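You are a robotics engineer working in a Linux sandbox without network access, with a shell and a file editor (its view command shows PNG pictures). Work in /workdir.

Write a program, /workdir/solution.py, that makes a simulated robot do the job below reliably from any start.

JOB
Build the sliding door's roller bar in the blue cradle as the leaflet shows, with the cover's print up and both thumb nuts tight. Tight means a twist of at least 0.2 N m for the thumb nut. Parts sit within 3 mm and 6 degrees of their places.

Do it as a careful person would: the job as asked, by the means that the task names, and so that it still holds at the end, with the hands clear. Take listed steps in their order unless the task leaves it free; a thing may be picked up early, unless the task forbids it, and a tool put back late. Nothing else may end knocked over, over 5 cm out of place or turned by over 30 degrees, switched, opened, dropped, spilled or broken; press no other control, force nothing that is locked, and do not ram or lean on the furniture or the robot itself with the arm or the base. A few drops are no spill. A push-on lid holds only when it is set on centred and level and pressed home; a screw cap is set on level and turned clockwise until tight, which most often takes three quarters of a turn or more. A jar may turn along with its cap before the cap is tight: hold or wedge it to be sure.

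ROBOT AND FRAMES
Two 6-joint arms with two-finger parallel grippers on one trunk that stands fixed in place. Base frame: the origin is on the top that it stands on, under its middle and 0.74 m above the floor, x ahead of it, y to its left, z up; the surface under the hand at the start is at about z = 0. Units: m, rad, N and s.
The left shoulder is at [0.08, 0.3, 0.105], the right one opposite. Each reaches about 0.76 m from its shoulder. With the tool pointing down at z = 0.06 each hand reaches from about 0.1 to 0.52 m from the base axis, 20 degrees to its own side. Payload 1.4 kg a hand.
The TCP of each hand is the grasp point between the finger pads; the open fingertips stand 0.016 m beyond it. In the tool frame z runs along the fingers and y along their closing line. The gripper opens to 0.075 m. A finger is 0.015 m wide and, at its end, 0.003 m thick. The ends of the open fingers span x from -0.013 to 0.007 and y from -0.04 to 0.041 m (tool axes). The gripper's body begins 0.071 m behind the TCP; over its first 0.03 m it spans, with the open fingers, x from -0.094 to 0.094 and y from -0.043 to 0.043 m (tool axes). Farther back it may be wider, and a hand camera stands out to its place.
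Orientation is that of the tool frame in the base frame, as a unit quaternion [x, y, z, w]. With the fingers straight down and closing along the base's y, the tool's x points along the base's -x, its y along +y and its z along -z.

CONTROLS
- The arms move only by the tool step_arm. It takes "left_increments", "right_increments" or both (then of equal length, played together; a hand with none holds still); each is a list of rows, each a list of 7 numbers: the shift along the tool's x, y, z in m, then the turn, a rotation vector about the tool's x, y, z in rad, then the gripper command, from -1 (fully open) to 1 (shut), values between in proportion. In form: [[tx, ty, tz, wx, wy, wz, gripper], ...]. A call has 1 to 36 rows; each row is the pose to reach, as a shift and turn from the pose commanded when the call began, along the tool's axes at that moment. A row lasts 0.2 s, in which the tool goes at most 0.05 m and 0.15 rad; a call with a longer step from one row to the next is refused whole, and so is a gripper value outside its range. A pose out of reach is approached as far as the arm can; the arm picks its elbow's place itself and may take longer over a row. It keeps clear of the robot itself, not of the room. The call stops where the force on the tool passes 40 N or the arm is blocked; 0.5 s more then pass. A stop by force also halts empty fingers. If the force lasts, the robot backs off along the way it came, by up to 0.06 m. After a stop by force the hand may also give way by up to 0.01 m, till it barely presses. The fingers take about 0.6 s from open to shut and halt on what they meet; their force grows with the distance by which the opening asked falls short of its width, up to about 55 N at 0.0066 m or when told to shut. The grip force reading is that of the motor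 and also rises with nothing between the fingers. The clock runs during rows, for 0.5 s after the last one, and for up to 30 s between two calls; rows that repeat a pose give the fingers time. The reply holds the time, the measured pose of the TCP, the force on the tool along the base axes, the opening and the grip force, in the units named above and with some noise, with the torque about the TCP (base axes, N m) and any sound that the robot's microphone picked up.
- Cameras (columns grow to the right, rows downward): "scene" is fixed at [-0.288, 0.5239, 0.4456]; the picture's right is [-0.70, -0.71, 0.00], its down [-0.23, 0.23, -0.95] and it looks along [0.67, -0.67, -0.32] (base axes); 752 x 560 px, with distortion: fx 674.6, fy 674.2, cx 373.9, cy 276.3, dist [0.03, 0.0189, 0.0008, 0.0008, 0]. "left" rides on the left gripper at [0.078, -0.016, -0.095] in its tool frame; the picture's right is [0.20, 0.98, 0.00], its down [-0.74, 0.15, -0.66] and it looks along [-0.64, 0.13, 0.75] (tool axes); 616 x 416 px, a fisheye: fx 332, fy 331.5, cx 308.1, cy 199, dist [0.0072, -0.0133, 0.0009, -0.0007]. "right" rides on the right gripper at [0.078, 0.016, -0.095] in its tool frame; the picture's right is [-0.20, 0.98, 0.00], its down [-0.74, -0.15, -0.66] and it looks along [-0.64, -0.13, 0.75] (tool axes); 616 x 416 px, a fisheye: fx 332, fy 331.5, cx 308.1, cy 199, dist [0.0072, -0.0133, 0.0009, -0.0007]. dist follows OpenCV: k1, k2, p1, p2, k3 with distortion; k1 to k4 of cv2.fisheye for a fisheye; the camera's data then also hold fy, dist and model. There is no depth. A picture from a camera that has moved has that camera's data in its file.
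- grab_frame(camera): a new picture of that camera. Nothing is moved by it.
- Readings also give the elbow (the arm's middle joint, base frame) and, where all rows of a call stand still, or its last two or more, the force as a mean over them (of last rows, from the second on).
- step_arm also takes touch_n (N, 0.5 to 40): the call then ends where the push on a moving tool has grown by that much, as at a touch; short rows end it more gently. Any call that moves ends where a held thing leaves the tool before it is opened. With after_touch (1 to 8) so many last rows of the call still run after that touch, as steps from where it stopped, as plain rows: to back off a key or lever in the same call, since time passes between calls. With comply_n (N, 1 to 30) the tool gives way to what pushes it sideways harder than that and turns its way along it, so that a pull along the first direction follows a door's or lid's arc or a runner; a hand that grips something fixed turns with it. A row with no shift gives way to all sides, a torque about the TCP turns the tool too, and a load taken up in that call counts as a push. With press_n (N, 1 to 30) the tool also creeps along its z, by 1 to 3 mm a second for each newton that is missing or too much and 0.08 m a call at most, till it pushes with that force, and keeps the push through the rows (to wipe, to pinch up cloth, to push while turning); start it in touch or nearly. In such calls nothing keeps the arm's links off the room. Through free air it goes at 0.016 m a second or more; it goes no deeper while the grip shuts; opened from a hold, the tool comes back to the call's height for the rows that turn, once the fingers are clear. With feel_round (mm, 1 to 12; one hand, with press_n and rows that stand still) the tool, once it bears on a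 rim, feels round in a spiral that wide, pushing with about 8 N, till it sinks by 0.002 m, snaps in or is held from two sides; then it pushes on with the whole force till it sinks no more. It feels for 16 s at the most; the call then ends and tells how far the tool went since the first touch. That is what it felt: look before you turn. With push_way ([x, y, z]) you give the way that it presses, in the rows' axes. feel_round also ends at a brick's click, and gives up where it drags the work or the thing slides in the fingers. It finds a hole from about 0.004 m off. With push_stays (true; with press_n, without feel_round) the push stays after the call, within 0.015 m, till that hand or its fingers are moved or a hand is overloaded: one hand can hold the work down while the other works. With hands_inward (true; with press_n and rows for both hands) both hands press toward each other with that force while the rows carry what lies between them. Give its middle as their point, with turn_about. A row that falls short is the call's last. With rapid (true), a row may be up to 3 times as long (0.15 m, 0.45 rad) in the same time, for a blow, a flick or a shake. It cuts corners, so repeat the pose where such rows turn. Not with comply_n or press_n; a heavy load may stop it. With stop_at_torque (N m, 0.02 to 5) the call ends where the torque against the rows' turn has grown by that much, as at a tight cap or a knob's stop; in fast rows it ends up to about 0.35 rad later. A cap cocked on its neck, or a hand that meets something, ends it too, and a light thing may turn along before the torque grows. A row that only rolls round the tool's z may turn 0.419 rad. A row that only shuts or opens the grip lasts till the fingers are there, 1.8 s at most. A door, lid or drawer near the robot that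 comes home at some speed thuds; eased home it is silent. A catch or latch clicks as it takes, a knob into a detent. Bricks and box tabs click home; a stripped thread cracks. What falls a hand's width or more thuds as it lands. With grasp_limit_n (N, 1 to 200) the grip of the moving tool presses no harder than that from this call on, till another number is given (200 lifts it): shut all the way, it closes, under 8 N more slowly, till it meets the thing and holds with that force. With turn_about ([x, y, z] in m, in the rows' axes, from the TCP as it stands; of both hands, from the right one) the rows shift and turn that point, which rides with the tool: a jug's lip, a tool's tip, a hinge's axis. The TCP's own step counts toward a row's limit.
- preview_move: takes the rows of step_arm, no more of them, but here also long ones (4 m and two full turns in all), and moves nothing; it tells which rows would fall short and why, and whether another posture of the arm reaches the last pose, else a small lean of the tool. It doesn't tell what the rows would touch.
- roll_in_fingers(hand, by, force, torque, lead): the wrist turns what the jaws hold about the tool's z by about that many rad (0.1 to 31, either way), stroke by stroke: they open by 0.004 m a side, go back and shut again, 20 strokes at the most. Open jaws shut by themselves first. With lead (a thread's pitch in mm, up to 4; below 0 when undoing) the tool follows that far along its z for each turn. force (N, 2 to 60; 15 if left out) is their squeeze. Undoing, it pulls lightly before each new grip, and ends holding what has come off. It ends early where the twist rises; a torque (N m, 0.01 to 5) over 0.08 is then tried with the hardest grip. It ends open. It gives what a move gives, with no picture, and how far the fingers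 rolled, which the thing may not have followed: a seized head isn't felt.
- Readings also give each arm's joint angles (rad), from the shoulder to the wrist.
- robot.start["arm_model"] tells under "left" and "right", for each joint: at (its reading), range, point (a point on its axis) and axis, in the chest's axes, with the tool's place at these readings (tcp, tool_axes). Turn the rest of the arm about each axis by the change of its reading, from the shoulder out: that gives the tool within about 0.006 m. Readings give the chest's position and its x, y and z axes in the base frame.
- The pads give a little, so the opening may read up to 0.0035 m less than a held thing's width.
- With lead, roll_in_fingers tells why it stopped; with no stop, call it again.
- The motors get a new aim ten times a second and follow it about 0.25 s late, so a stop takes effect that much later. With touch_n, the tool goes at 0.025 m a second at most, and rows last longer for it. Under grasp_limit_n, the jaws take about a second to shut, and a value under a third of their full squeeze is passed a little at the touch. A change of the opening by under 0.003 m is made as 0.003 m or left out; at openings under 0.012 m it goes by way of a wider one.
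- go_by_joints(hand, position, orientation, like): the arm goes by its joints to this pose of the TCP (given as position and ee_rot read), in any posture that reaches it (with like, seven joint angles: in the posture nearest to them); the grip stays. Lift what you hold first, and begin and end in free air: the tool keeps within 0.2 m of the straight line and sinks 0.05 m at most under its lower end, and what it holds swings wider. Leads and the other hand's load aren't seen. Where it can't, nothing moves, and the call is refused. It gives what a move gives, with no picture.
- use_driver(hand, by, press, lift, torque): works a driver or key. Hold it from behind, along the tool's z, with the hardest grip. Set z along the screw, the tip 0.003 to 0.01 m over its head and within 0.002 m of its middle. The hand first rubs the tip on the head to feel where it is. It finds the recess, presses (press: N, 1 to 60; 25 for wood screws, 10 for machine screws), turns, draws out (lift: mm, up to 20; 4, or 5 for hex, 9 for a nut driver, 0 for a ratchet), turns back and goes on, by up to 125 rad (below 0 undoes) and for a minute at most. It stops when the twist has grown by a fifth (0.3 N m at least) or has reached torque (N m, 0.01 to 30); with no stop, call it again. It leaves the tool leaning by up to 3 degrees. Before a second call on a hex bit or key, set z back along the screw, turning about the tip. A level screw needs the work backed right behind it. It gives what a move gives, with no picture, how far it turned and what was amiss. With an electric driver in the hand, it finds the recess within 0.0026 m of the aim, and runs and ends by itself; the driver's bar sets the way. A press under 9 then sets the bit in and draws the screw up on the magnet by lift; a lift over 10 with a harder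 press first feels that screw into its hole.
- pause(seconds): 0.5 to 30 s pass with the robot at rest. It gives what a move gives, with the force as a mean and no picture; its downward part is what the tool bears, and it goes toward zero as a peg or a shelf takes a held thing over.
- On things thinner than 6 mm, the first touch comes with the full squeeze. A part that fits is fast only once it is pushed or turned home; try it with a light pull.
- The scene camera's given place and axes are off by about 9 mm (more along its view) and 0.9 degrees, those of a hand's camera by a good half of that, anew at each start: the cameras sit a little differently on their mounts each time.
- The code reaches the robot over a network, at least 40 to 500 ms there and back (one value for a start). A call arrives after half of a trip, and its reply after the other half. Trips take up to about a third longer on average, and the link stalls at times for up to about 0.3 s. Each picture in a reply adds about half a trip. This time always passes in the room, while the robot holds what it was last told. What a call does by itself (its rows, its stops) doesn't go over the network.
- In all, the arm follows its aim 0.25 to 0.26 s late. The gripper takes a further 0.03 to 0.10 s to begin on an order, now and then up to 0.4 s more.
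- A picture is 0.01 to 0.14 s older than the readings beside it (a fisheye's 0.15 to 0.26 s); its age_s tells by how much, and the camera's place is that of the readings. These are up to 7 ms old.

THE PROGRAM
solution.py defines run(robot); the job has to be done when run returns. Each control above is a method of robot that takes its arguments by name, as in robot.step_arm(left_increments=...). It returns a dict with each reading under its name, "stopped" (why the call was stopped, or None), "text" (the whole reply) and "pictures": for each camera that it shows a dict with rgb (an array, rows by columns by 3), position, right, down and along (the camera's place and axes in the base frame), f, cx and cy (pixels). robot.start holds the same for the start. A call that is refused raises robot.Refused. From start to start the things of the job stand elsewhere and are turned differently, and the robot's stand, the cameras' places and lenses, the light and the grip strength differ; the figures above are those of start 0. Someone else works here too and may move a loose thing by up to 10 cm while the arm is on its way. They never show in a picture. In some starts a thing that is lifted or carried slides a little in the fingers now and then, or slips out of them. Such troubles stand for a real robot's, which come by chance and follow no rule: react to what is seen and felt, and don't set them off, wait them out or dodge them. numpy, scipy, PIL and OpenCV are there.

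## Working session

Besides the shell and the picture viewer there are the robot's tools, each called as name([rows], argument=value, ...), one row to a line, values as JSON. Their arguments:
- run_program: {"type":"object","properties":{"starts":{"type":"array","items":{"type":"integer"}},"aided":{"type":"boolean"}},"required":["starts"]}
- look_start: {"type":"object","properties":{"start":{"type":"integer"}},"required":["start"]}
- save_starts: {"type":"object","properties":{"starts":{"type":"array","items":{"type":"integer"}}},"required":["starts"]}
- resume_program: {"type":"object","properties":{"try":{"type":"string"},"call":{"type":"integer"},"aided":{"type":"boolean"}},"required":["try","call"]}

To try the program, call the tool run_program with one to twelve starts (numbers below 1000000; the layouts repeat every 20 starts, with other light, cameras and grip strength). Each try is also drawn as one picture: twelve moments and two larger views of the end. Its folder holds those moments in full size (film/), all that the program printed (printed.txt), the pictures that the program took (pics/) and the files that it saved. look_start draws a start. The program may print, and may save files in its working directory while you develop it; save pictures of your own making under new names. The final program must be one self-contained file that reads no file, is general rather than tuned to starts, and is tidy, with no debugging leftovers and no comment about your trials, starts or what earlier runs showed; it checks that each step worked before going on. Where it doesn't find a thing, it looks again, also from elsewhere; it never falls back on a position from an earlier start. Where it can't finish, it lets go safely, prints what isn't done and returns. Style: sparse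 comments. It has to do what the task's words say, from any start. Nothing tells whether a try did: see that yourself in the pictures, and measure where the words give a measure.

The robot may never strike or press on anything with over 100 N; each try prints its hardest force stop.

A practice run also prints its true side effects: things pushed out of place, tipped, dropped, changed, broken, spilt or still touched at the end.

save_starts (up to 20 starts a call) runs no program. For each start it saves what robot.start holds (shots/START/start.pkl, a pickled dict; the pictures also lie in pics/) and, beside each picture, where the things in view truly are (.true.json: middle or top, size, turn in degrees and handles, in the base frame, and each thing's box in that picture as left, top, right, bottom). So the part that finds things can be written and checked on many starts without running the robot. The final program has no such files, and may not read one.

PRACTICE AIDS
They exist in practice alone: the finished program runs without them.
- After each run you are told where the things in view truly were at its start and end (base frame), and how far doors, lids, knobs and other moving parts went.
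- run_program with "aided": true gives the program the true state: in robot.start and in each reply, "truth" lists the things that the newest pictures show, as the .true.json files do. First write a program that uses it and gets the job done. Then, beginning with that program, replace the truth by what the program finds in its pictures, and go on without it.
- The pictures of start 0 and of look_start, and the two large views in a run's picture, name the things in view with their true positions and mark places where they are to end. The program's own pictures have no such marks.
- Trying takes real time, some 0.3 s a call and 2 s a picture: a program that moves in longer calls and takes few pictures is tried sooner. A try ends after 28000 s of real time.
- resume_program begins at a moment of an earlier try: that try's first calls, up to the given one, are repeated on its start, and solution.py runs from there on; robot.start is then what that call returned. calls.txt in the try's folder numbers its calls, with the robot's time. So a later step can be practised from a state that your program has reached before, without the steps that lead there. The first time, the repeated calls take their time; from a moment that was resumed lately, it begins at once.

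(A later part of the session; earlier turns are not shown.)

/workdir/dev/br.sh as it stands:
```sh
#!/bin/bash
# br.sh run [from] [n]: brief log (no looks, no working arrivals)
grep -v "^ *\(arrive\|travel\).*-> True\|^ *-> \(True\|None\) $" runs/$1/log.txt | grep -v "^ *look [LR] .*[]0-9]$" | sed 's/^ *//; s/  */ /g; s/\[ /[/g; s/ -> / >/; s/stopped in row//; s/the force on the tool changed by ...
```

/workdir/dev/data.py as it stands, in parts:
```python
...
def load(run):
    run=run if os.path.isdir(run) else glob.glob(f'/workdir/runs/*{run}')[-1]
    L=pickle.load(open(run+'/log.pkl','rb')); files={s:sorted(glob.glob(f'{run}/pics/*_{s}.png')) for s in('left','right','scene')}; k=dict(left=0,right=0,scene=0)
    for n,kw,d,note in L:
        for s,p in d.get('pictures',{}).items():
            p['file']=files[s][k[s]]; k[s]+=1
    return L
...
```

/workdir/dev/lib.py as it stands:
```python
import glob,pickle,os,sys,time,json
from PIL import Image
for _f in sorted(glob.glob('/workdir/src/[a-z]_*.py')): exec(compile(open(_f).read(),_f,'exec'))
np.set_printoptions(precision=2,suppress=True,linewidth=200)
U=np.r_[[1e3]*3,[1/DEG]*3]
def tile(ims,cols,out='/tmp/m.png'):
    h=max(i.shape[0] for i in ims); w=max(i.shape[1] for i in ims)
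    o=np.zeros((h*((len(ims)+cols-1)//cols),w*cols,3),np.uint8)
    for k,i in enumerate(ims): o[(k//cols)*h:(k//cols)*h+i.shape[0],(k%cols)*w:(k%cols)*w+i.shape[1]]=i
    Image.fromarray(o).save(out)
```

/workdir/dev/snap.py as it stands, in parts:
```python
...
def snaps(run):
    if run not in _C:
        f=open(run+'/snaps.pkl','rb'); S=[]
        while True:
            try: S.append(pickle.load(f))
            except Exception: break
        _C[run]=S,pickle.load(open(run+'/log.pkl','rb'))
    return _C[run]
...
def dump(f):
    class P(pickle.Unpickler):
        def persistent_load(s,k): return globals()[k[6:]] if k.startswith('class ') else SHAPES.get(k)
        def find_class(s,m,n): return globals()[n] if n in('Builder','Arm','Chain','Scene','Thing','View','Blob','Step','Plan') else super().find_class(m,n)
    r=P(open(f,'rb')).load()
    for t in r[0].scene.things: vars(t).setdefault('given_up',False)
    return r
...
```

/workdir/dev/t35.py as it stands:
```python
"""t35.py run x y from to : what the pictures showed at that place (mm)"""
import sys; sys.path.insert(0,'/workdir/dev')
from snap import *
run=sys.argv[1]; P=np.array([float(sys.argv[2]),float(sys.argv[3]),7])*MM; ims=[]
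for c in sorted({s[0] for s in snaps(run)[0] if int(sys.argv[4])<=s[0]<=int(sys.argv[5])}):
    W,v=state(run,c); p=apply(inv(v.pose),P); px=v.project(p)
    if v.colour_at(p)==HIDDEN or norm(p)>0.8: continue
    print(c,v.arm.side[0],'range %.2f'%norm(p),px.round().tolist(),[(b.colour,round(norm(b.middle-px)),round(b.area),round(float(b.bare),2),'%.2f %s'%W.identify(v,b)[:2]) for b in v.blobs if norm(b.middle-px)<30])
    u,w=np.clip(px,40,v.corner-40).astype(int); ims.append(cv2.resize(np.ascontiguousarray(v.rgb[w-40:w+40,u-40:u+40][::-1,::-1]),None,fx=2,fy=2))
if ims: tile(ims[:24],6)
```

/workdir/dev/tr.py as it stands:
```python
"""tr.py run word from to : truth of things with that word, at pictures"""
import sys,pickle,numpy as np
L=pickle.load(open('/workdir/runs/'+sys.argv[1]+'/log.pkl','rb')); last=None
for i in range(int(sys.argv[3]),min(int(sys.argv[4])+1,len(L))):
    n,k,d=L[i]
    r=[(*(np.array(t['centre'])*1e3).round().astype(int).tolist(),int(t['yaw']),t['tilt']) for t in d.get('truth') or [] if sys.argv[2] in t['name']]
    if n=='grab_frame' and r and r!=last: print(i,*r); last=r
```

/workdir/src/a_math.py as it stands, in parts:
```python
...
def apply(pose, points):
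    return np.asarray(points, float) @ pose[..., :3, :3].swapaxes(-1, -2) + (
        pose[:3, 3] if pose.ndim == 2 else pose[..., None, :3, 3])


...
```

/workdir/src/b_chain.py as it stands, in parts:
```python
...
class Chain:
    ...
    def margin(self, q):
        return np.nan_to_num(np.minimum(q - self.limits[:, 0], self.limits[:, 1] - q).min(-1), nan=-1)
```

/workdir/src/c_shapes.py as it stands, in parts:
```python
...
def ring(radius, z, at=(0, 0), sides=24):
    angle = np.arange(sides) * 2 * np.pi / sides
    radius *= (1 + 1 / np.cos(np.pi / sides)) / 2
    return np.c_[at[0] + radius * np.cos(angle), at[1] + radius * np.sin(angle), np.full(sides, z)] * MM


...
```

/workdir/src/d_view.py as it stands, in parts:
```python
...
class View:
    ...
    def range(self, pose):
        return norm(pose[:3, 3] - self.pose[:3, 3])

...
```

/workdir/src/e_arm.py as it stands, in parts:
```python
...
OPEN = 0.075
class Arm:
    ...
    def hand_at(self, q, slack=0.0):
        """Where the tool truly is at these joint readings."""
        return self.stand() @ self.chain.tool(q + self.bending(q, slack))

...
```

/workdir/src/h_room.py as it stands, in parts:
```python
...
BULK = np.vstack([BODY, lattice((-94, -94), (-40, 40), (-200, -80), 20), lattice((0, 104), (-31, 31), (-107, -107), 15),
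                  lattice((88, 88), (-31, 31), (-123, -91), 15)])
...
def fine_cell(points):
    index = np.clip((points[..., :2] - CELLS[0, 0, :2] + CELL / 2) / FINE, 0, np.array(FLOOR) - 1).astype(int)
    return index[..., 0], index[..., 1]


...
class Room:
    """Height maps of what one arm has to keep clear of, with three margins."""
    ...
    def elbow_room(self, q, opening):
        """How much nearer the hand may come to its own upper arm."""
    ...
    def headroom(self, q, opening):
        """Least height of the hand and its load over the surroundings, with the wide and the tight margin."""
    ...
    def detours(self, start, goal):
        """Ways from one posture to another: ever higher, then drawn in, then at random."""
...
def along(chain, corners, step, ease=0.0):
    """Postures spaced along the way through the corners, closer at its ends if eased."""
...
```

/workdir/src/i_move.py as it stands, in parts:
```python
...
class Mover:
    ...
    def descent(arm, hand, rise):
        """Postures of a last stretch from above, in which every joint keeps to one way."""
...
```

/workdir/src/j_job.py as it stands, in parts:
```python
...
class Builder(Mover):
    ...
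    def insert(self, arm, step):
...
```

```bash
cd /workdir && cat > dev/t37.py <<'EOF'
"""t37.py run side [from to]: lags and slack at each picture"""
import sys; sys.path.insert(0,'/workdir/dev')
from snap import *
np.set_printoptions(precision=0,linewidth=200)
lo,hi=(int(x) for x in (sys.argv[3:5] or (0,9999)))
for c,side,k,b in snaps(sys.argv[1])[0]:
    if side[0]==sys.argv[2] and lo<=c<=hi:
        a=pickle.loads(b)['arms'][side=='right']
        print(c,a['lags'][0]*1e3,a['lags'][1]*1e3,a['ways'],'aim-q',(a['aim']-a['q'])*1e3,'q',a['q'][:4]*100)
EOF
OMP_NUM_THREADS=1 python3 dev/t37.py runs/027_start49 l 40 166 | tr -d '.' | sed 's/  */ /g'
```

```text
40 [ -7 -24 -19 -12 -8 -9] [ 7 16 14 12 10 9] [0 1 0 0 1 0] aim-q [ -5 16 -10 -20 7 -7] q [-18 43 114 108]
44 [ -7 -24 -19 -15 -8 -9] [ 7 24 6 12 15 11] [1 1 1 0 1 1] aim-q [ 7 47 -24 -16 16 12] q [-50 52 144 122]
52 [ -7 -24 -19 -22 -8 -9] [ -2 40 -10 12 16 2] [1 1 1 0 1 1] aim-q [ -6 31 3 -33 15 1] q [ 13 21 182 115]
54 [ -7 -24 -19 -27 -8 -9] [-10 36 -3 12 16 -0] [1 1 1 0 1 1] aim-q [-12 35 -1 -28 16 -1] q [ 12 22 187 108]
56 [ -7 -24 -19 -28 -8 -9] [-12 33 -3 12 18 -4] [1 1 1 0 1 1] aim-q [-13 33 -3 -28 19 -5] q [ 12 21 189 107]
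58 [ -7 -24 -19 -25 -8 -9] [-12 36 -7 12 16 -6] [1 1 1 0 1 1] aim-q [-12 36 -8 -24 16 -7] q [ 12 21 189 107]
61 [ -7 -24 -19 -25 -8 -9] [-12 36 -7 12 16 -6] [1 1 1 0 1 0] aim-q [-10 7 -12 -10 7 -8] q [ 12 22 191 104]
65 [ -7 -24 -19 -25 -8 -9] [-12 36 -7 12 16 -6] [1 0 0 1 1 0] aim-q [-11 4 -23 -18 15 -9] q [ 12 16 181 121]
69 [ -7 -24 -19 -17 -8 -9] [ -9 31 -15 12 13 -2] [1 1 1 0 1 1] aim-q [ -8 29 -31 -14 12 -1] q [-19 35 173 110]
77 [ -7 -24 -19 -13 -8 -9] [ 3 25 -32 12 17 7] [1 1 1 0 1 1] aim-q [ 4 25 -32 -12 17 8] q [-15 41 150 125]
79 [ -7 -24 -19 -11 -8 -9] [ 4 27 -35 12 17 7] [1 1 1 0 1 1] aim-q [ 5 27 -35 -11 17 7] q [-15 42 154 121]
82 [ -7 -24 -19 -11 -8 -9] [ 4 27 -35 12 17 7] [0 1 1 0 0 0] aim-q [ -5 4 -28 -1 2 -1] q [-15 44 161 112]
86 [ -7 -24 -19 -11 -8 -9] [ 4 27 -35 12 17 7] [0 0 0 1 0 0] aim-q [ -5 -15 -60 8 -3 -9] q [-15 41 154 126]
90 [ -7 -24 -19 -19 -8 -9] [ -3 19 -27 12 9 -1] [1 1 1 0 1 1] aim-q [ -4 -2 -17 -34 5 -3] q [-18 -22 231 111]
98 [ -7 -24 -19 -31 -8 -9] [ -2 1 -27 12 11 -11] [1 1 1 0 1 1] aim-q [ 1 -0 -40 -6 22 -12] q [ 6 33 163 119]
100 [ -7 -24 -19 -23 -8 -9] [ -0 2 -35 12 19 -3] [1 1 1 0 1 1] aim-q [ 0 3 -38 -9 22 0] q [ 7 35 164 118]
102 [ -7 -24 -19 -15 -8 -9] [ 1 3 -41 12 22 -2] [1 1 1 0 1 1] aim-q [ 2 3 -42 -5 23 -2] q [ 7 37 162 120]
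104 [ -7 -24 -19 -7 -8 -9] [ 0 -2 -46 12 22 -5] [1 1 1 0 1 1] aim-q [ 0 -4 -47 -3 22 -6] q [ 8 38 162 121]
107 [ -7 -24 -19 -7 -8 -9] [ 0 -2 -46 12 22 -5] [0 1 1 0 0 0] aim-q [ -4 -13 -32 0 5 -7] q [ 7 40 167 114]
111 [ -7 -24 -19 -7 -8 -9] [ 0 -2 -46 12 22 -5] [0 0 0 1 0 0] aim-q [ -7 -42 -65 12 3 -9] q [ 7 39 162 127]
115 [ -7 -16 -19 1 -8 -9] [ 4 -2 -54 12 14 3] [1 0 1 0 1 1] aim-q [ 5 -12 -126 40 -18 30] q [-36 91 97 59]
119 [ -7 -10 -19 9 -8 -9] [ 9 -2 -62 12 6 11] [1 0 1 0 1 1] aim-q [ 11 -8 -116 22 -12 39] q [-37 94 90 63]
123 [ -7 -8 -19 4 -8 -9] [ 17 -2 -70 12 -2 19] [1 0 1 0 1 1] aim-q [ 19 -7 -101 2 -7 46] q [-37 94 88 66]
127 [ -7 -8 -19 -4 -8 -9] [ 25 -2 -75 12 -4 27] [1 0 1 0 1 1] aim-q [ 27 -8 -77 -19 -5 56] q [-37 94 85 67]
131 [ -7 -10 -19 -12 -8 -9] [ 33 -2 -67 12 -6 35] [1 0 1 0 1 1] aim-q [ 34 -11 -55 -51 -7 64] q [-37 95 83 70]
142 [ -7 -18 -19 -20 -8 -9] [ 39 22 -78 12 17 67] [1 0 1 0 1 1] aim-q [ 40 -61 -35 -19 21 70] q [-47 102 77 58]
146 [ -7 -26 -19 -28 -8 -9] [ 45 22 -70 12 25 75] [1 0 1 0 1 1] aim-q [ 46 -72 -16 -43 28 78] q [-47 104 74 61]
150 [ -7 -34 -19 -36 -8 -9] [ 48 22 -62 12 31 83] [1 0 1 0 1 1] aim-q [ 48 -88 7 -66 33 89] q [-47 104 73 62]
154 [ -7 -42 -19 -44 -8 -9] [ 50 22 -54 12 39 91] [1 0 1 0 1 1] aim-q [ 50 -102 12 -76 42 99] q [-47 104 74 62]
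158 [ -7 -50 -19 -52 -8 -9] [ 51 22 -46 12 45 99] [1 0 1 0 1 1] aim-q [ 51 -127 24 -90 46 108] q [-47 106 74 63]
162 [ -7 -58 -19 -60 -8 -9] [ 56 22 -38 12 50 107] [1 0 1 0 1 1] aim-q [ 58 -160 53 -117 52 115] q [-47 108 72 64]
166 [ -7 -66 -19 -56 -8 -9] [ 58 22 -46 12 58 108] [1 0 1 0 1 1] aim-q [ 59 -97 -73 -55 67 108] q [-36 111 68 65]
```

```bash
cd /workdir && dev/br.sh 027_start55 +1 300 230 | sed -n '/fit bush@\[45/,$p' | head -50; ls runs/027_start55/*.pkl runs/027_start47/*arrive.pkl
```

```text
[302 #114] fit bush@[45 -10]
plan bush@[45 -10] >(6.87 bush[-21 476 0] L 5 T[-21 477 20] None) pitch 0 lean 0 width 14
plan bush@[45 -10] >(5.34 bush[-21 477 0] L 5 T[-21 477 20] None) pitch 0 lean 0 width 14
[313 #117] grasp (5.34 bush[-21 477 0] L 5 T[-21 477 20] None)
-> bush(held) width 12.7
[324 #121] insert L bush@[45 -10]
hover [0.4 0.8 24.8 1.2 0.3 -0. ]
down [0.5 0.4 -0.6 -0. 0.2 0. ]
looked [0.2 0.2 -0.4 0.5 0.4 -0. ]
released [0.3 -0.2 -0.1 1.1 1.2 -0. ] 1
[355 #133] fit bush@[105 -10]
-> False 
runs/027_start47/dump_369_arrive.pkl
runs/027_start47/dump_374_arrive.pkl
runs/027_start55/dump_114_fit.pkl
runs/027_start55/dump_133_fit.pkl
runs/027_start55/dump_49_fit.pkl
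runs/027_start55/dump_49_plan.pkl
runs/027_start55/dump_54_plan.pkl
runs/027_start55/dump_73_fit.pkl
runs/027_start55/dump_94_fit.pkl
runs/027_start55/log.pkl
runs/027_start55/snaps.pkl
```

```bash
cd /workdir && dev/br.sh 027_start58 +1 300 260 | sed -n '/fit bush@\[45/,$p' | head -70; python3 dev/tr.py 027_start58 bush 100 244 | cut -c1-150
```

```text
[236 #97] fit bush@[45 -10]
plan bush@[45 -10] >(1.57 bush[294 90 0] R 6 T[293 89 21] None) pitch 10 lean 0 width 14
plan bush@[45 -10] >(1.55 bush[294 90 0] R 6 T[293 89 21] None) pitch 10 lean 0 width 14
[243 #99] grasp (1.55 bush[294 90 0] R 6 T[293 89 21] None)
-> bush(held) width 12.6
[252 #103] insert R bush@[45 -10]
hover [-0.2 -0.3 22.8 0. -0.3 0. ]
down [0.6 -0.3 -0.2 -0.2 0. 0. ]
looked [0.3 -0. -0. -0.1 -0.1 -0. ]
released [0.1 0.1 -0.5 -0.7 0.7 0. ] 0.967
[276 #114] fit bush@[105 -10]
plan bush@[105 -10] >(3.85 bush[276 234 0] L 6 T[274 235 21] T[150 -50 0]) pitch 10 lean 0 width 14
plan bush@[105 -10] >(3.83 bush[276 235 0] L 6 T[274 235 21] T[150 -50 0]) pitch 10 lean 0 width 14
[289 #117] grasp (3.83 bush[276 235 0] L 6 T[274 235 21] T[150 -50 0])
-> None width 26.6
plan bush@[105 -10] >(4.88 bush[276 235 0] R 9 T[273 230 21] T[250 -75 0]) pitch 31 lean 0 width 14
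plan bush@[105 -10] >(4.71 bush[275 235 0] R 9 T[272 230 21] T[125 0 0]) pitch 31 lean 0 width 14
[319 #126] grasp (4.71 bush[275 235 0] R 9 T[272 230 21] T[125 0 0])
-> bush(held) width 12.2
[336 #132] set_down R T[125 0 0]
refind bush(held) >0.48 
refound [-11.1 -0.1 -2.2 -0.1 25.6 0.3] 0.48
#136  {} F [0.1, -1.1, 5.3] T 0.05 w 0.0122 | stops so far: 1, the hardest at 45 N /  29 (right hand): the force on the tool passed its limit at 45 N (the readings are from after the stop); the commanded pose is now the measured one
arrive R T[123 -7 16] >False miss [-1.8 -1.8 11.2 -0.6 0.7 -1.5]
plan bush@[105 -10] >(7.04 bush[151 31 0] R 5 T[151 31 20] None) pitch 0 lean 0 width 14
plan bush@[105 -10] >(4.02 bush[151 32 0] R 5 T[151 32 20] None) pitch 0 lean 0 width 14
plan bush@[105 -10] >(4.02 bush[151 31 0] R 5 T[151 32 20] None) pitch 0 lean 0 width 14
plan bush@[105 -10] >(4.02 bush[151 31 0] R 5 T[151 32 20] None) pitch 0 lean 0 width 14
plan bush@[105 -10] >(4.02 bush[151 31 0] R 5 T[151 32 20] None) pitch 0 lean 0 width 14
plan bush@[105 -10] >(4.02 bush[151 31 0] R 5 T[151 32 20] None) pitch 0 lean 0 width 14
plan bush@[105 -10] >(4.02 bush[151 31 0] R 5 T[151 32 20] None) pitch 0 lean 0 width 14
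plan bush@[105 -10] >(4.02 bush[151 31 0] R 5 T[151 32 20] None) pitch 0 lean 0 width 14
plan bush@[105 -10] >(4.02 bush[151 31 0] R 5 T[151 32 20] None) pitch 0 lean 0 width 14
plan bush@[105 -10] >(4.04 bush[152 31 0] R 5 T[152 32 20] None) pitch 0 lean 0 width 14
plan bush@[105 -10] >(4.02 bush[151 31 0] R 5 T[151 32 20] None) pitch 0 lean 0 width 14
plan bush@[105 -10] >(4.02 bush[151 31 0] R 5 T[151 32 20] None) pitch 0 lean 0 width 14
plan bush@[105 -10] >(4.03 bush[151 31 0] R 5 T[151 31 20] None) pitch 0 lean 0 width 14
plan bush@[105 -10] >(4.02 bush[151 31 0] R 5 T[151 32 20] None) pitch 0 lean 0 width 14
plan bush@[105 -10] >(4.02 bush[151 31 0] R 5 T[151 32 20] None) pitch 0 lean 0 width 14
plan bush@[105 -10] >(4.02 bush[151 31 0] R 5 T[151 32 20] None) pitch 0 lean 0 width 14
plan bush@[105 -10] >(4.02 bush[151 31 0] R 5 T[151 32 20] None) pitch 0 lean 0 width 14
plan bush@[105 -10] >(4.02 bush[151 31 0] R 5 T[151 32 20] None) pitch 0 lean 0 width 14
plan bush@[105 -10] >(4.02 bush[151 31 0] R 5 T[151 32 20] None) pitch 0 lean 0 width 14
plan bush@[105 -10] >(4.02 bush[151 31 0] R 5 T[151 32 20] None) pitch 0 lean 0 width 14
-> False 
105 (320, -45, 36, 76, 0) (320, -194, 73, 153, 0) (320, -105, 36, 51, 0)
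107 (320, -45, 36, 76, 0) (319, -195, 59, 153, 1) (320, -105, 36, 51, 0)
110 (320, -45, 36, 76, 0) (320, -195, 36, 153, 2) (320, -105, 36, 51, 0)
114 (320, -45, 36, 76, 0) (320, -195, 36, 153, 0) (320, -105, 36, 51, 0)
117 (320, -45, 36, 76, 0) (320, -195, 36, 153, 0) (320, -105, 36, 51, 0) (279, 233, 8, 24, 0)
126 (320, -45, 36, 76, 0) (320, -195, 36, 153, 0) (320, -105, 36, 51, 0) (277, 233, 8, 29, 0)
135 (320, -45, 36, 76, 0) (320, -195, 36, 153, 0) (320, -105, 36, 51, 0) (127, 10, 33, 29, 2)
142 (320, -45, 36, 76, 0) (320, -195, 36, 153, 0) (320, -105, 36, 51, 0) (150, 32, 8, -177, 103)
```

```bash
cd /workdir && sed -n '/#117\] grasp/,/#146/p' runs/027_start58/log.txt | cut -c1-200 | head -30; rm -f /tmp/m.png; OMP_NUM_THREADS=1 python3 dev/snap.py runs/027_start58 2 117 126 135 142;  OMP_NUM_THREADS=1 python3 dev/t35.py runs/027_start55 122 378 0 170 && cp /tmp/m.png /tmp/m2.png;  OMP_NUM_THREADS=1 python3 dev/snap.py runs/027_start58 2 117 126 135 142 >/dev/null
```

```text
  [289 #117] grasp (3.83 bush[276 235   0] L 6 T[274 235  21] T[150 -50   0])
    arrive L T[274 235  21] 0.018 -> True miss [-0.4 -1.  -1.  -0.2  0.1  0.3]
    -> None width 26.6
  plan bush@[105 -10] -> (4.88 bush[276 235   0] R 9 T[273 230  21] T[250 -75   0]) pitch 31 lean 0 width 14
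  travel L [-0.87, -0.26, 1.99, 1.41, 1.57, 0.0] -> True 
  arrive R T[273 230  56] afar=True -> True miss [ 2.  -1.9  2.8 -0.1  0.2  0.1]
  look R -> {bush:0.97 buffer:1.00 spacer:1.00} #126 jump [-0.2  0.7 -0.3 -0.1 -0.1 -0.1]
  plan bush@[105 -10] -> (4.71 bush[275 235   0] R 9 T[272 230  21] T[125   0   0]) pitch 31 lean 0 width 14
  [319 #126] grasp (4.71 bush[275 235   0] R 9 T[272 230  21] T[125   0   0])
    arrive R T[272 230  21] 0.018 -> True miss [-0.1 -1.3 -2.   0.2  0.3 -0.1]
    arrive R T[272 230  21] 0.018 -> True miss [ 1.1  0.2  4.1  0.1 -0.   0. ]
    arrive R T[272 230  21] 0.018 -> True miss [-1.1 -0.6 -2.2 -0.1  0.2  0.1]
    -> bush(held) width 12.2
  [336 #132] set_down R T[125   0   0]
    arrive R T[124  -3  46] afar=True -> True miss [-0.4  0.3 -1.9 -0.1  0.2 -0. ]
    look R -> {bush:0.03 buffer:0.96 cradle:1.00} #135 jump [ 0.5 -0.1 -0.2  0.   0.  -0.1] slid [-0.1  0.  -0.1 -0.  -0.   0. ] gone ['spacer[336 131   0]']
    refind  bush(held)   -> 0.48 
    refound [-11.1  -0.1  -2.2  -0.1  25.6   0.3] 0.48
    #136 step_arm {} F [0.1, -1.1, 5.3] T 0.05 w 0.0122 | stops so far: 1, the hardest at 45 N / stopped in row 29 (right hand): the force on the tool passed its limit at 45 N (the readings are from a
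    arrive R T[123  -7  16] -> False miss [-1.8 -1.8 11.2 -0.6  0.7 -1.5]
    look R -> {bush:0.00 cradle:1.00 plate:0.93} #142 jump [ 0.7  0.2 -0.1 -0.1  0.1 -0.1] gone ['bush[124  -2   0]']
    -> None 
  travel R [0.87, -0.21, 1.96, 1.44, 1.57, -0.0] -> True 
  look R -> {plate:0.84 cradle:1.00 wheel:1.00} #144 jump [-0.9  0.1  0.1 -0.1 -0.2  0.1] new ['bush[151  31   0]']
  plan bush@[105 -10] -> (7.04 bush[151  31   0] R 5 T[151  31  20] None) pitch 0 lean 0 width 14
  arrive R T[151  31  55] afar=True -> True miss [ 1.3  0.6  2.   0.1 -0.9 -0.1]
  look R -> {bush:0.18 cradle:0.71 plate:0.97} #147 jump [ 0.5 -0.3 -0.2  0.1  0.1  0. ]
  travel R [0.87, -0.2, 1.73, 1.35, 1.57, -0.0] -> True 
  look R -> {plate:0.90 cradle:0.98 bush:0.90} #149 jump [-0.   0.7 -0.1 -0.2  0.   0.1] new ['bush[151  32   0]']
  plan bush@[105 -10] -> (4.02 bush[151  32   0] R 5 T[151  32  20] None) pitch 0 lean 0 width 14
117 bush:1.00 spacer:1.00 buffer:1.00 cradle:0.93 plate:0.83 spacer:1.00
126 bush:0.97 spacer:1.00 buffer:1.00 spacer:1.00
135 bush:1.00 bush:0.03 buffer:0.85 buffer:0.96 cradle:1.00 plate:0.90
142 bush:1.00 buffer:0.96 buffer:0.88 cradle:1.00 plate:0.93 bush:0.00
38 l range 0.23 [383.0, 13.0] []
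43 r range 0.62 [575.0, 186.0] [(1, 0, 65, 1.0, '0.63 bush')]
45 r range 0.50 [461.0, 165.0] [(1, 1, 102, 0.94, '0.66 bush')]
49 r range 0.64 [596.0, 298.0] []
73 l range 0.29 [578.0, 3.0] []
148 r range 0.62 [576.0, 182.0] [(1, 1, 57, 0.95, '0.55 bush')]
150 r range 0.41 [480.0, 127.0] [(1, 1, 172, 0.9, '0.72 bush')]
152 l range 0.22 [333.0, 7.0] []
154 r range 0.64 [592.0, 298.0] []
156 r range 0.50 [464.0, 164.0] [(1, 2, 106, 1.0, '0.68 bush')]
```

View /tmp/m.png

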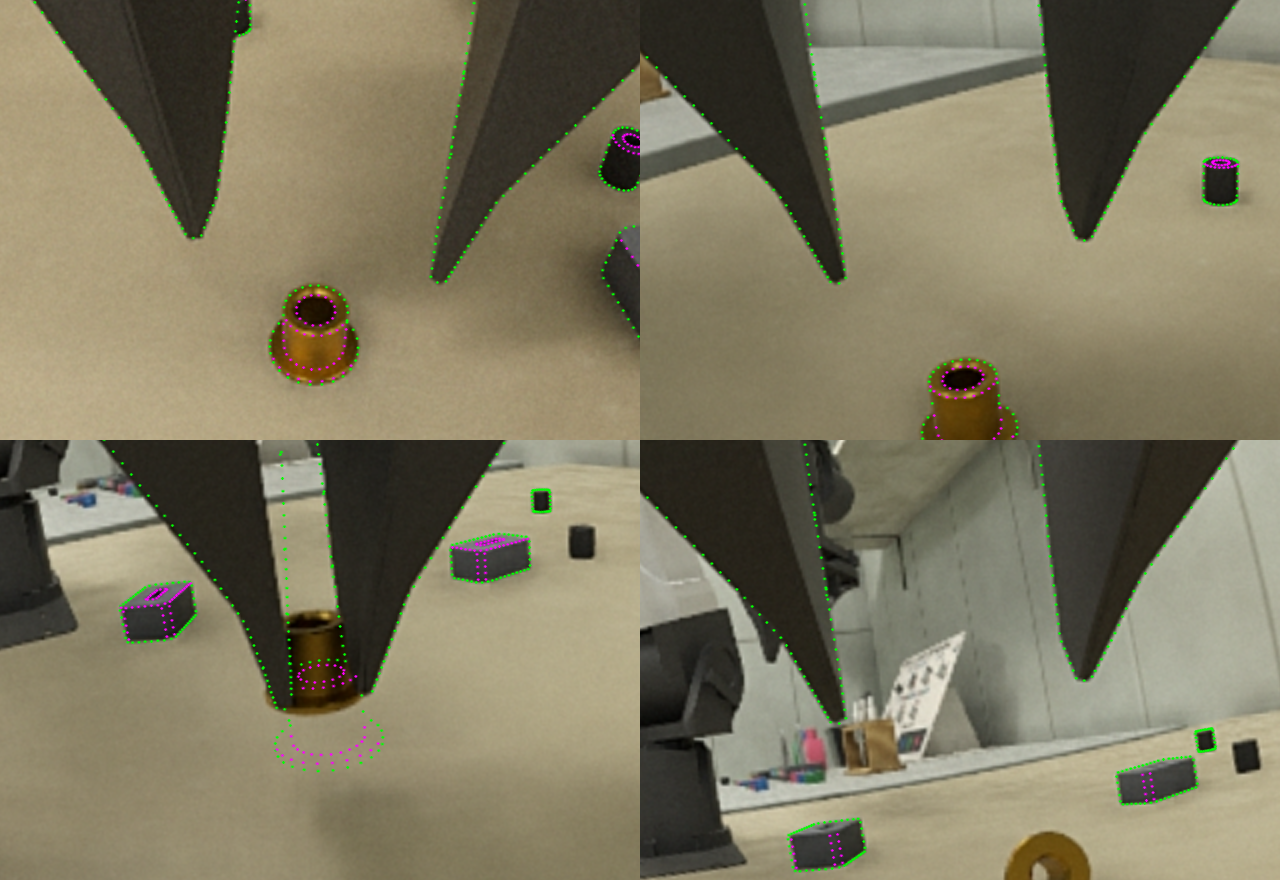

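View /tmp/m2.png

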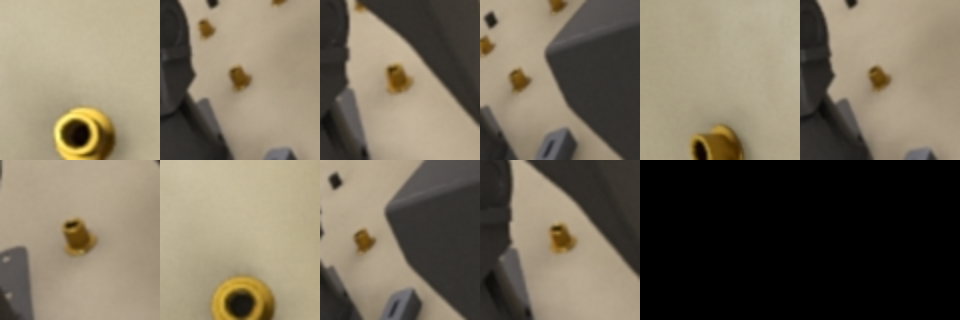

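```bash
cd /workdir
for r in runs/020_start* runs/027_start*; do echo "$r: grasps $(grep -c '(held) width' $r/log.txt) fails $(grep -c -e '-> None width' $r/log.txt) aside $(grep -c '\] put_aside' $r/log.txt) sounds $(grep -c -i 'thud\|sound' $r/log.txt) | $(grep refound $r/log.txt | sed 's/ *refound//; s/  */ /g' | awk '{gsub(/[][]/," "); if ($5>4||$5<-4||$1>3||$1<-3||$3>3||$3<-3||$7<0.65) printf "(%.0f %.0f a%.0f s%.2f) ", $1,$3,$5,$7}')"; done | cut -c6-220; grep -i -h "thud\|sound\|left the tool\|slip" runs/02[07]_start*/log.txt | cut -c1-260 | head
```

```text
020_start40: grasps 8 fails 6 aside 0 sounds 0 | 
020_start42: grasps 18 fails 0 aside 0 sounds 0 | 
020_start43: grasps 1 fails 0 aside 1 sounds 0 | 
020_start44: grasps 25 fails 0 aside 2 sounds 0 | 
020_start45: grasps 19 fails 0 aside 1 sounds 0 | 
020_start46: grasps 12 fails 1 aside 9 sounds 0 | (7 -3 a2 s1.00) (-0 4 a-1 s0.94) 
020_start50: grasps 18 fails 0 aside 0 sounds 0 | (-4 0 a-3 s1.00) 
020_start52: grasps 4 fails 0 aside 0 sounds 0 | 
020_start53: grasps 19 fails 0 aside 0 sounds 0 | 
020_start57: grasps 0 fails 0 aside 0 sounds 0 | 
027_start41: grasps 6 fails 0 aside 0 sounds 0 | 
027_start47: grasps 18 fails 0 aside 0 sounds 0 | (6 -2 a-24 s0.84) (-6 5 a24 s0.90) (-4 7 a7 s0.91) 
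027_start48: grasps 18 fails 0 aside 0 sounds 0 | (-6 2 a-2 s1.00) 
027_start49: grasps 3 fails 1 aside 0 sounds 0 | 
027_start51: grasps 20 fails 0 aside 0 sounds 0 | (1 6 a-0 s0.98) 
027_start54: grasps 19 fails 0 aside 0 sounds 0 | 
027_start55: grasps 4 fails 0 aside 0 sounds 0 | (0 3 a2 s0.81) 
027_start56: grasps 20 fails 2 aside 0 sounds 0 | 
027_start58: grasps 5 fails 1 aside 0 sounds 0 | (-11 -2 a26 s0.48) 
027_start59: grasps 19 fails 0 aside 0 sounds 0 | 
    #56 step_arm {} F [-0.5, 1.0, -0.5] T 0.0 w 0.0 | stopped in row 7 (left hand): the held thing left the tool; the commanded pose is now the measured one
    #336 step_arm {} F [0.6, -0.1, 1.2] T 0.04 w 0.0 | stopped in row 18 (right hand): the held thing left the tool; the commanded pose is now the measured one
```

```bash
cd /workdir && grep -l "left the tool" runs/0*/log.txt; dev/br.sh 020_start43 +1 30 200; python3 dev/tr.py 020_start43 axle 45 100 | cut -c1-100; f=$(grep -l "#336.*left the tool" runs/020*/log.txt); grep -B6 -A26 "#336.*left the tool" $f | grep -v "arrive.*True" | cut -c1-170
```

```text
runs/020_start43/log.txt
runs/027_start54/log.txt
[0 #0] survey 
[97 #49] fit plate@[0 0]
plan plate@[0 0] >(8.13 plate[410 211 12] L 5 T[407 209 35] None) pitch 25 width 4
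plan plate@[0 0] >(8.03 plate[410 212 12] L 5 T[407 210 35] None) pitch 25 width 4
[106 #52] grasp (8.03 plate[410 212 12] L 5 T[407 210 35] None)
-> plate(held) width 3.6
[113 #55] insert L plate@[0 0]
#56  {} F [-0.5, 1.0, -0.5] T 0.0 w 0.0 |  7 (left hand): the held thing left the tool; the commanded pose is now the measured one
arrive L T[340 -147 67] afar=True >False miss [64.7 344. 19.4 -61.6 -5.2 -145.9]
-> False 
[116 #56] put_aside L
[116 #56] set_down L T[275 75 0]
plan plate@[0 0] >(8.12 plate[383 218 -4] L 5 T[381 214 19] None) pitch 25 width 4
plan plate@[0 0] >(8.13 plate[378 215 2] L 5 T[378 211 25] None) pitch 25 width 4
plan plate@[0 0] >(8.13 plate[379 215 2] L 5 T[378 212 25] None) pitch 25 width 4
plan plate@[0 0] >(8.13 plate[379 215 2] L 5 T[379 211 25] None) pitch 25 width 4
plan plate@[0 0] >(8.16 plate[379 215 2] L 5 T[378 212 25] None) pitch 25 width 4
plan plate@[0 0] >(8.12 plate[379 216 2] L 5 T[379 212 25] None) pitch 25 width 4
plan plate@[0 0] >(8.12 plate[379 215 2] L 5 T[378 212 25] None) pitch 25 width 4
plan plate@[0 0] >(8.13 plate[380 216 2] L 5 T[379 212 25] None) pitch 25 width 4
plan plate@[0 0] >(8.11 plate[380 216 2] L 5 T[379 212 25] None) pitch 25 width 4
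plan plate@[0 0] >(8.13 plate[380 216 2] L 5 T[380 212 25] None) pitch 25 width 4
plan plate@[0 0] >(8.13 plate[380 216 2] L 5 T[380 212 26] None) pitch 25 width 4
plan plate@[0 0] >(8.13 plate[380 216 3] L 5 T[380 212 26] None) pitch 25 width 4
-> False 
47 (397, 214, 29, 74, 8)
63 (368, 217, 18, 66, 0)
```

```bash
cd /workdir && grep -B6 -A26 "#336.*left the tool" runs/027_start54/log.txt | grep -v "arrive.*True" | cut -c1-190; python3 dev/tr.py 027_start54 spacer 325 375 | cut -c1-100;  dev/br.sh 027_start56 +1 400 200 | grep -B4 -A6 "None width" | cut -c1-150 | head -40
```

```text
  look R -> {cover:1.00 buffer:1.00 cradle:0.63} #331 jump [ 0.4 -0.1  0.2  0.   0.1  0.2]
  plan cover@[0 0] -> (4.73 cover[ 461 -243   14] R 19 T[ 461 -243   27] None) pitch 0 lean 0 width 46
  [749 #331] grasp (4.73 cover[ 461 -243   14] R 19 T[ 461 -243   27] None)
    -> cover(held) width 45.4
  [758 #335] insert R cover@[0 0]
    #336 step_arm {} F [0.6, -0.1, 1.2] T 0.04 w 0.0 | stopped in row 18 (right hand): the held thing left the tool; the commanded pose is now the measured one
    -> False 
  travel R [0.52, -0.2, 1.73, 1.35, 1.57, 0.0] -> True 
  look R -> {plate:0.80 cradle:0.98 wheel:1.00} #339 jump [-0.   0.1 -0.1 -0.   0.   0. ] new ['nut[ 299 -309    0]']
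  travel R [0.52, -0.21, 1.96, 1.44, 1.57, 0.0] -> True 
  look R -> {wheel:1.00 buffer:0.65 plate:0.81} #341 jump [-0.6  0.3  0.  -0.1 -0.1 -0.2]
  travel R [0.87, 0.2, 1.26, 1.29, 1.57, 0.0] -> True 
  look R -> {plate:0.86 cradle:1.00 wheel:1.00} #343 jump [ 0.4 -0.4 -0.3  0.1  0.   0.1]
  plan cover@[0 0] -> (10.2 cover[403 -79   1] R 104 T[404 -60  18] None) pitch 10 lean 3 width 46
  look R -> {cover:0.99 plate:0.87 cradle:0.60} #345 jump [ 1.3 -0.4 -0.2  0.1  0.2  0.1]
  plan cover@[0 0] -> (12.6 cover[402 -79   1] L 36 T[403 -76  19] None) pitch 25 lean -3 width 46
  travel R [-0.87, -0.26, 1.99, 1.41, 1.57, 0.0] -> True 
  look L -> {cover:1.00 plate:0.71 cradle:0.75} #349 jump [-0.7 -1.4  0.2 -0.   0.2 -0. ]
  plan cover@[0 0] -> (10.5 cover[402 -78   1] L 35 T[403 -75  19] None) pitch 18 lean -2 width 46
  [800 #349] grasp (10.5 cover[402 -78   1] L 35 T[403 -75  19] None)
    -> cover(held) width 45.1
  [812 #354] insert L cover@[0 0]
    look L -> {cover:0.99 cradle:1.00 guide:1.00} #356 jump [-0.1 -0.4 -0.1  0.1 -0.1 -0. ] slid [ 0.4  0.1  0.5 -1.1 -0.1  0.3]
    look L -> {cover:1.00 cradle:1.00 guide:1.00} #358 jump [-0.2 -0.2 -0.1  0.  -0.   0. ] slid [-0.1  0.   0.1 -0.3 -0.8  0.1]
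    hover [ 0.3 -0.3 18.9  0.4 -0.5 -0.4]
325 (341, 26, 36, -79, 0) (341, -125, 36, 6, 0)
339 (341, 26, 36, -126, 0) (341, -125, 36, 6, 0)
361 (341, 26, 36, -126, 1) (342, -125, 36, 6, 1)
plan bush@[45 -10] >(3.8 bush[335 194 0] L 6 T[334 194 21] T[225 -50 0]) pitch 10 lean 0 width 14
plan bush@[45 -10] >(4.06 bush[250 333 0] L 6 T[248 332 21] T[200 -25 0]) pitch 10 lean 0 width 14
plan bush@[45 -10] >(4.01 bush[250 332 0] L 6 T[249 332 21] T[125 0 0]) pitch 10 lean 0 width 14
[300 #120] grasp (4.01 bush[250 332 0] L 6 T[249 332 21] T[125 0 0])
-> None width 27.3
plan bush@[45 -10] >(5.55 bush[250 332 0] L 5 T[250 332 20] T[125 0 0]) pitch 0 lean 0 width 14
plan bush@[45 -10] >(5.5 bush[250 332 0] L 5 T[250 332 20] T[125 0 0]) pitch 0 lean 0 width 14
[318 #127] grasp (5.5 bush[250 332 0] L 5 T[250 332 20] T[125 0 0])
-> None width 27.3
plan bush@[45 -10] >(6.42 bush[250 332 0] R 13 T[248 325 19] T[250 -25 0]) pitch 49 lean 0 width 14
plan bush@[45 -10] >(6.16 bush[250 332 0] R 13 T[248 325 19] T[225 0 0]) pitch 49 lean 0 width 14
[348 #136] grasp (6.16 bush[250 332 0] R 13 T[248 325 19] T[225 0 0])
-> bush(held) width 13.0
[361 #141] set_down R T[225 0 0]
plan bush@[45 -10] >(1.27 bush[226 0 0] R 5 T[226 1 20] None) pitch 0 lean 0 width 14
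```

```bash
cd /workdir && cat > /tmp/t.py <<'EOF'
import sys; sys.path.insert(0,'/workdir/dev')
from snap import *
b,(arm,hand)=dump('runs/027_start47/dump_369_arrive.pkl'); R=Room(b.scene,arm)
last=b.descent(arm,hand,0.012); print(arm.q,last[0],arm.chain.margin(last).min(), arm.width,arm.grip)
op=max(arm.width,OPEN*(1-arm.grip)/2); print(R.headroom(np.array([arm.q,last[0]]),op)*1e3, R.elbow_room(last,op)*1e3)
print('other',b.arms[0].q,b.arms[0].park)
for k,c in zip(range(32),R.detours(arm.q,last[0])):
    way=along(arm.chain,c,0.008); h=R.headroom(way,op); i=h[0].argmin(); P=apply(arm.hand_at(way[i]),BULK); j=(P[:,2]-R.wide[fine_cell(P)]).argmin()
    if k%4==0: print(k,len(way),i,h[:,i]*1e3,way[i],P[j]*1e3,BULK[j]*1e3)
im=np.clip(R.wide/0.3*255,0,255).astype(np.uint8); im=np.dstack([im]*3); im[fine_cell(apply(hand,BULK))]=(255,0,0)
tile([np.ascontiguousarray(im[:400,150:650][::-1,::-1])],1)
EOF
rm -f /tmp/m.png; OMP_NUM_THREADS=1 python3 /tmp/t.py
```

```text
[ 0.85  0.26  1.62  1.2   1.44 -1.53] [ 2.28  0.02  2.12  1.28  1.63 -0.26] 0.2566665361076885 0.0522 -0.38666666666666694
[[34.97 50.47]
 [62.43 50.47]] [20.96 20.96 20.74 20.47 20.25 20.07 19.94 19.84 19.77 19.73]
other [-0.87 -0.27  1.99  1.41  1.59  0.01] [-0.87 -0.26  1.99  1.41  1.57 -0.  ]
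0 64 44 [-528.03 -516.88] [ 1.85  0.09  1.97  1.26  1.57 -0.64] [  8.28   0.92 121.29] [-75. -45. -71.]
4 78 51 [-479.65 -470.55] [ 1.89  0.05  1.81  1.45  1.58 -0.6 ] [ -3.6   -3.06 172.73] [-75. -45. -71.]
8 96 72 [-448.68 -439.76] [ 2.11  0.02  1.62  1.5   1.6  -0.41] [-62.64  -4.98 233.31] [-75. -45. -71.]
12 78 54 [-493.47 -479.04] [ 1.96  0.01  1.87  1.37  1.58 -0.54] [-20.8   -8.22 170.12] [-75. -45. -71.]
16 96 68 [-476.73 -465.58] [ 1.98  0.    1.75  1.43  1.58 -0.53] [-27.11  -1.21 201.74] [-75. -45. -71.]
20 86 61 [-481.35 -469.62] [ 1.99 -0.03  1.8   1.38  1.57 -0.51] [-32.18  -3.83 200.72] [-75. -45. -71.]
24 97 67 [-481.34 -469.6 ] [ 1.99 -0.03  1.8   1.38  1.57 -0.52] [-30.51  -3.18 200.74] [-75. -45. -71.]
28 120 86 [-481.34 -469.6 ] [ 1.99 -0.03  1.8   1.38  1.57 -0.52] [-30.85  -3.31 200.74] [-75. -45. -71.]
```

View /tmp/m.png

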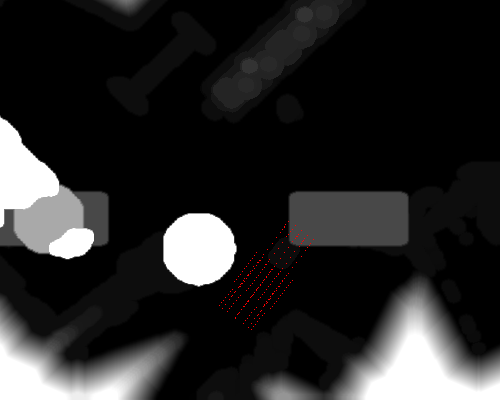

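```bash
cd /workdir && cat > /tmp/t.py <<'EOF'
import sys; sys.path.insert(0,'/workdir/dev')
from snap import *
ims=[]
for n in (9,7,0,15):
    p=pickle.load(open('shots/%d/start.pkl'%n,'rb'))['pictures']['scene']; im=np.ascontiguousarray(p['rgb']); R=np.array([p['right'],p['down'],p['along']])
    def pr(P):
        return cv2.projectPoints((np.array(P,float)-p['position'])@R.T,np.zeros(3),np.zeros(3),np.array([[p['f'],0,p['cx']],[0,p['fy'],p['cy']],[0,0,1]]),np.array(p['dist'],float))[0][:,0]
    for z in np.arange(0,0.6,0.05):
        for P in ring(50 if z<0.06 else 25,z*1e3,(-250*max(z-0.08,0),0),12): cv2.circle(im,tuple(pr([P])[0].astype(int).tolist()),1,(255,0,0),-1)
    u=int(np.clip(pr([[0,0,0.1]])[0][0],150,600)); ims.append(im[:,u-150:u+150]); print(np.round(p['position'],2))
tile(ims,4)
EOF
rm -f /tmp/m.png; OMP_NUM_THREADS=1 python3 /tmp/t.py
```

```text
[0.56 1.2  0.59]
[-0.8   0.37  0.56]
[-0.29  0.52  0.45]
[-0.37  1.39  0.46]
```

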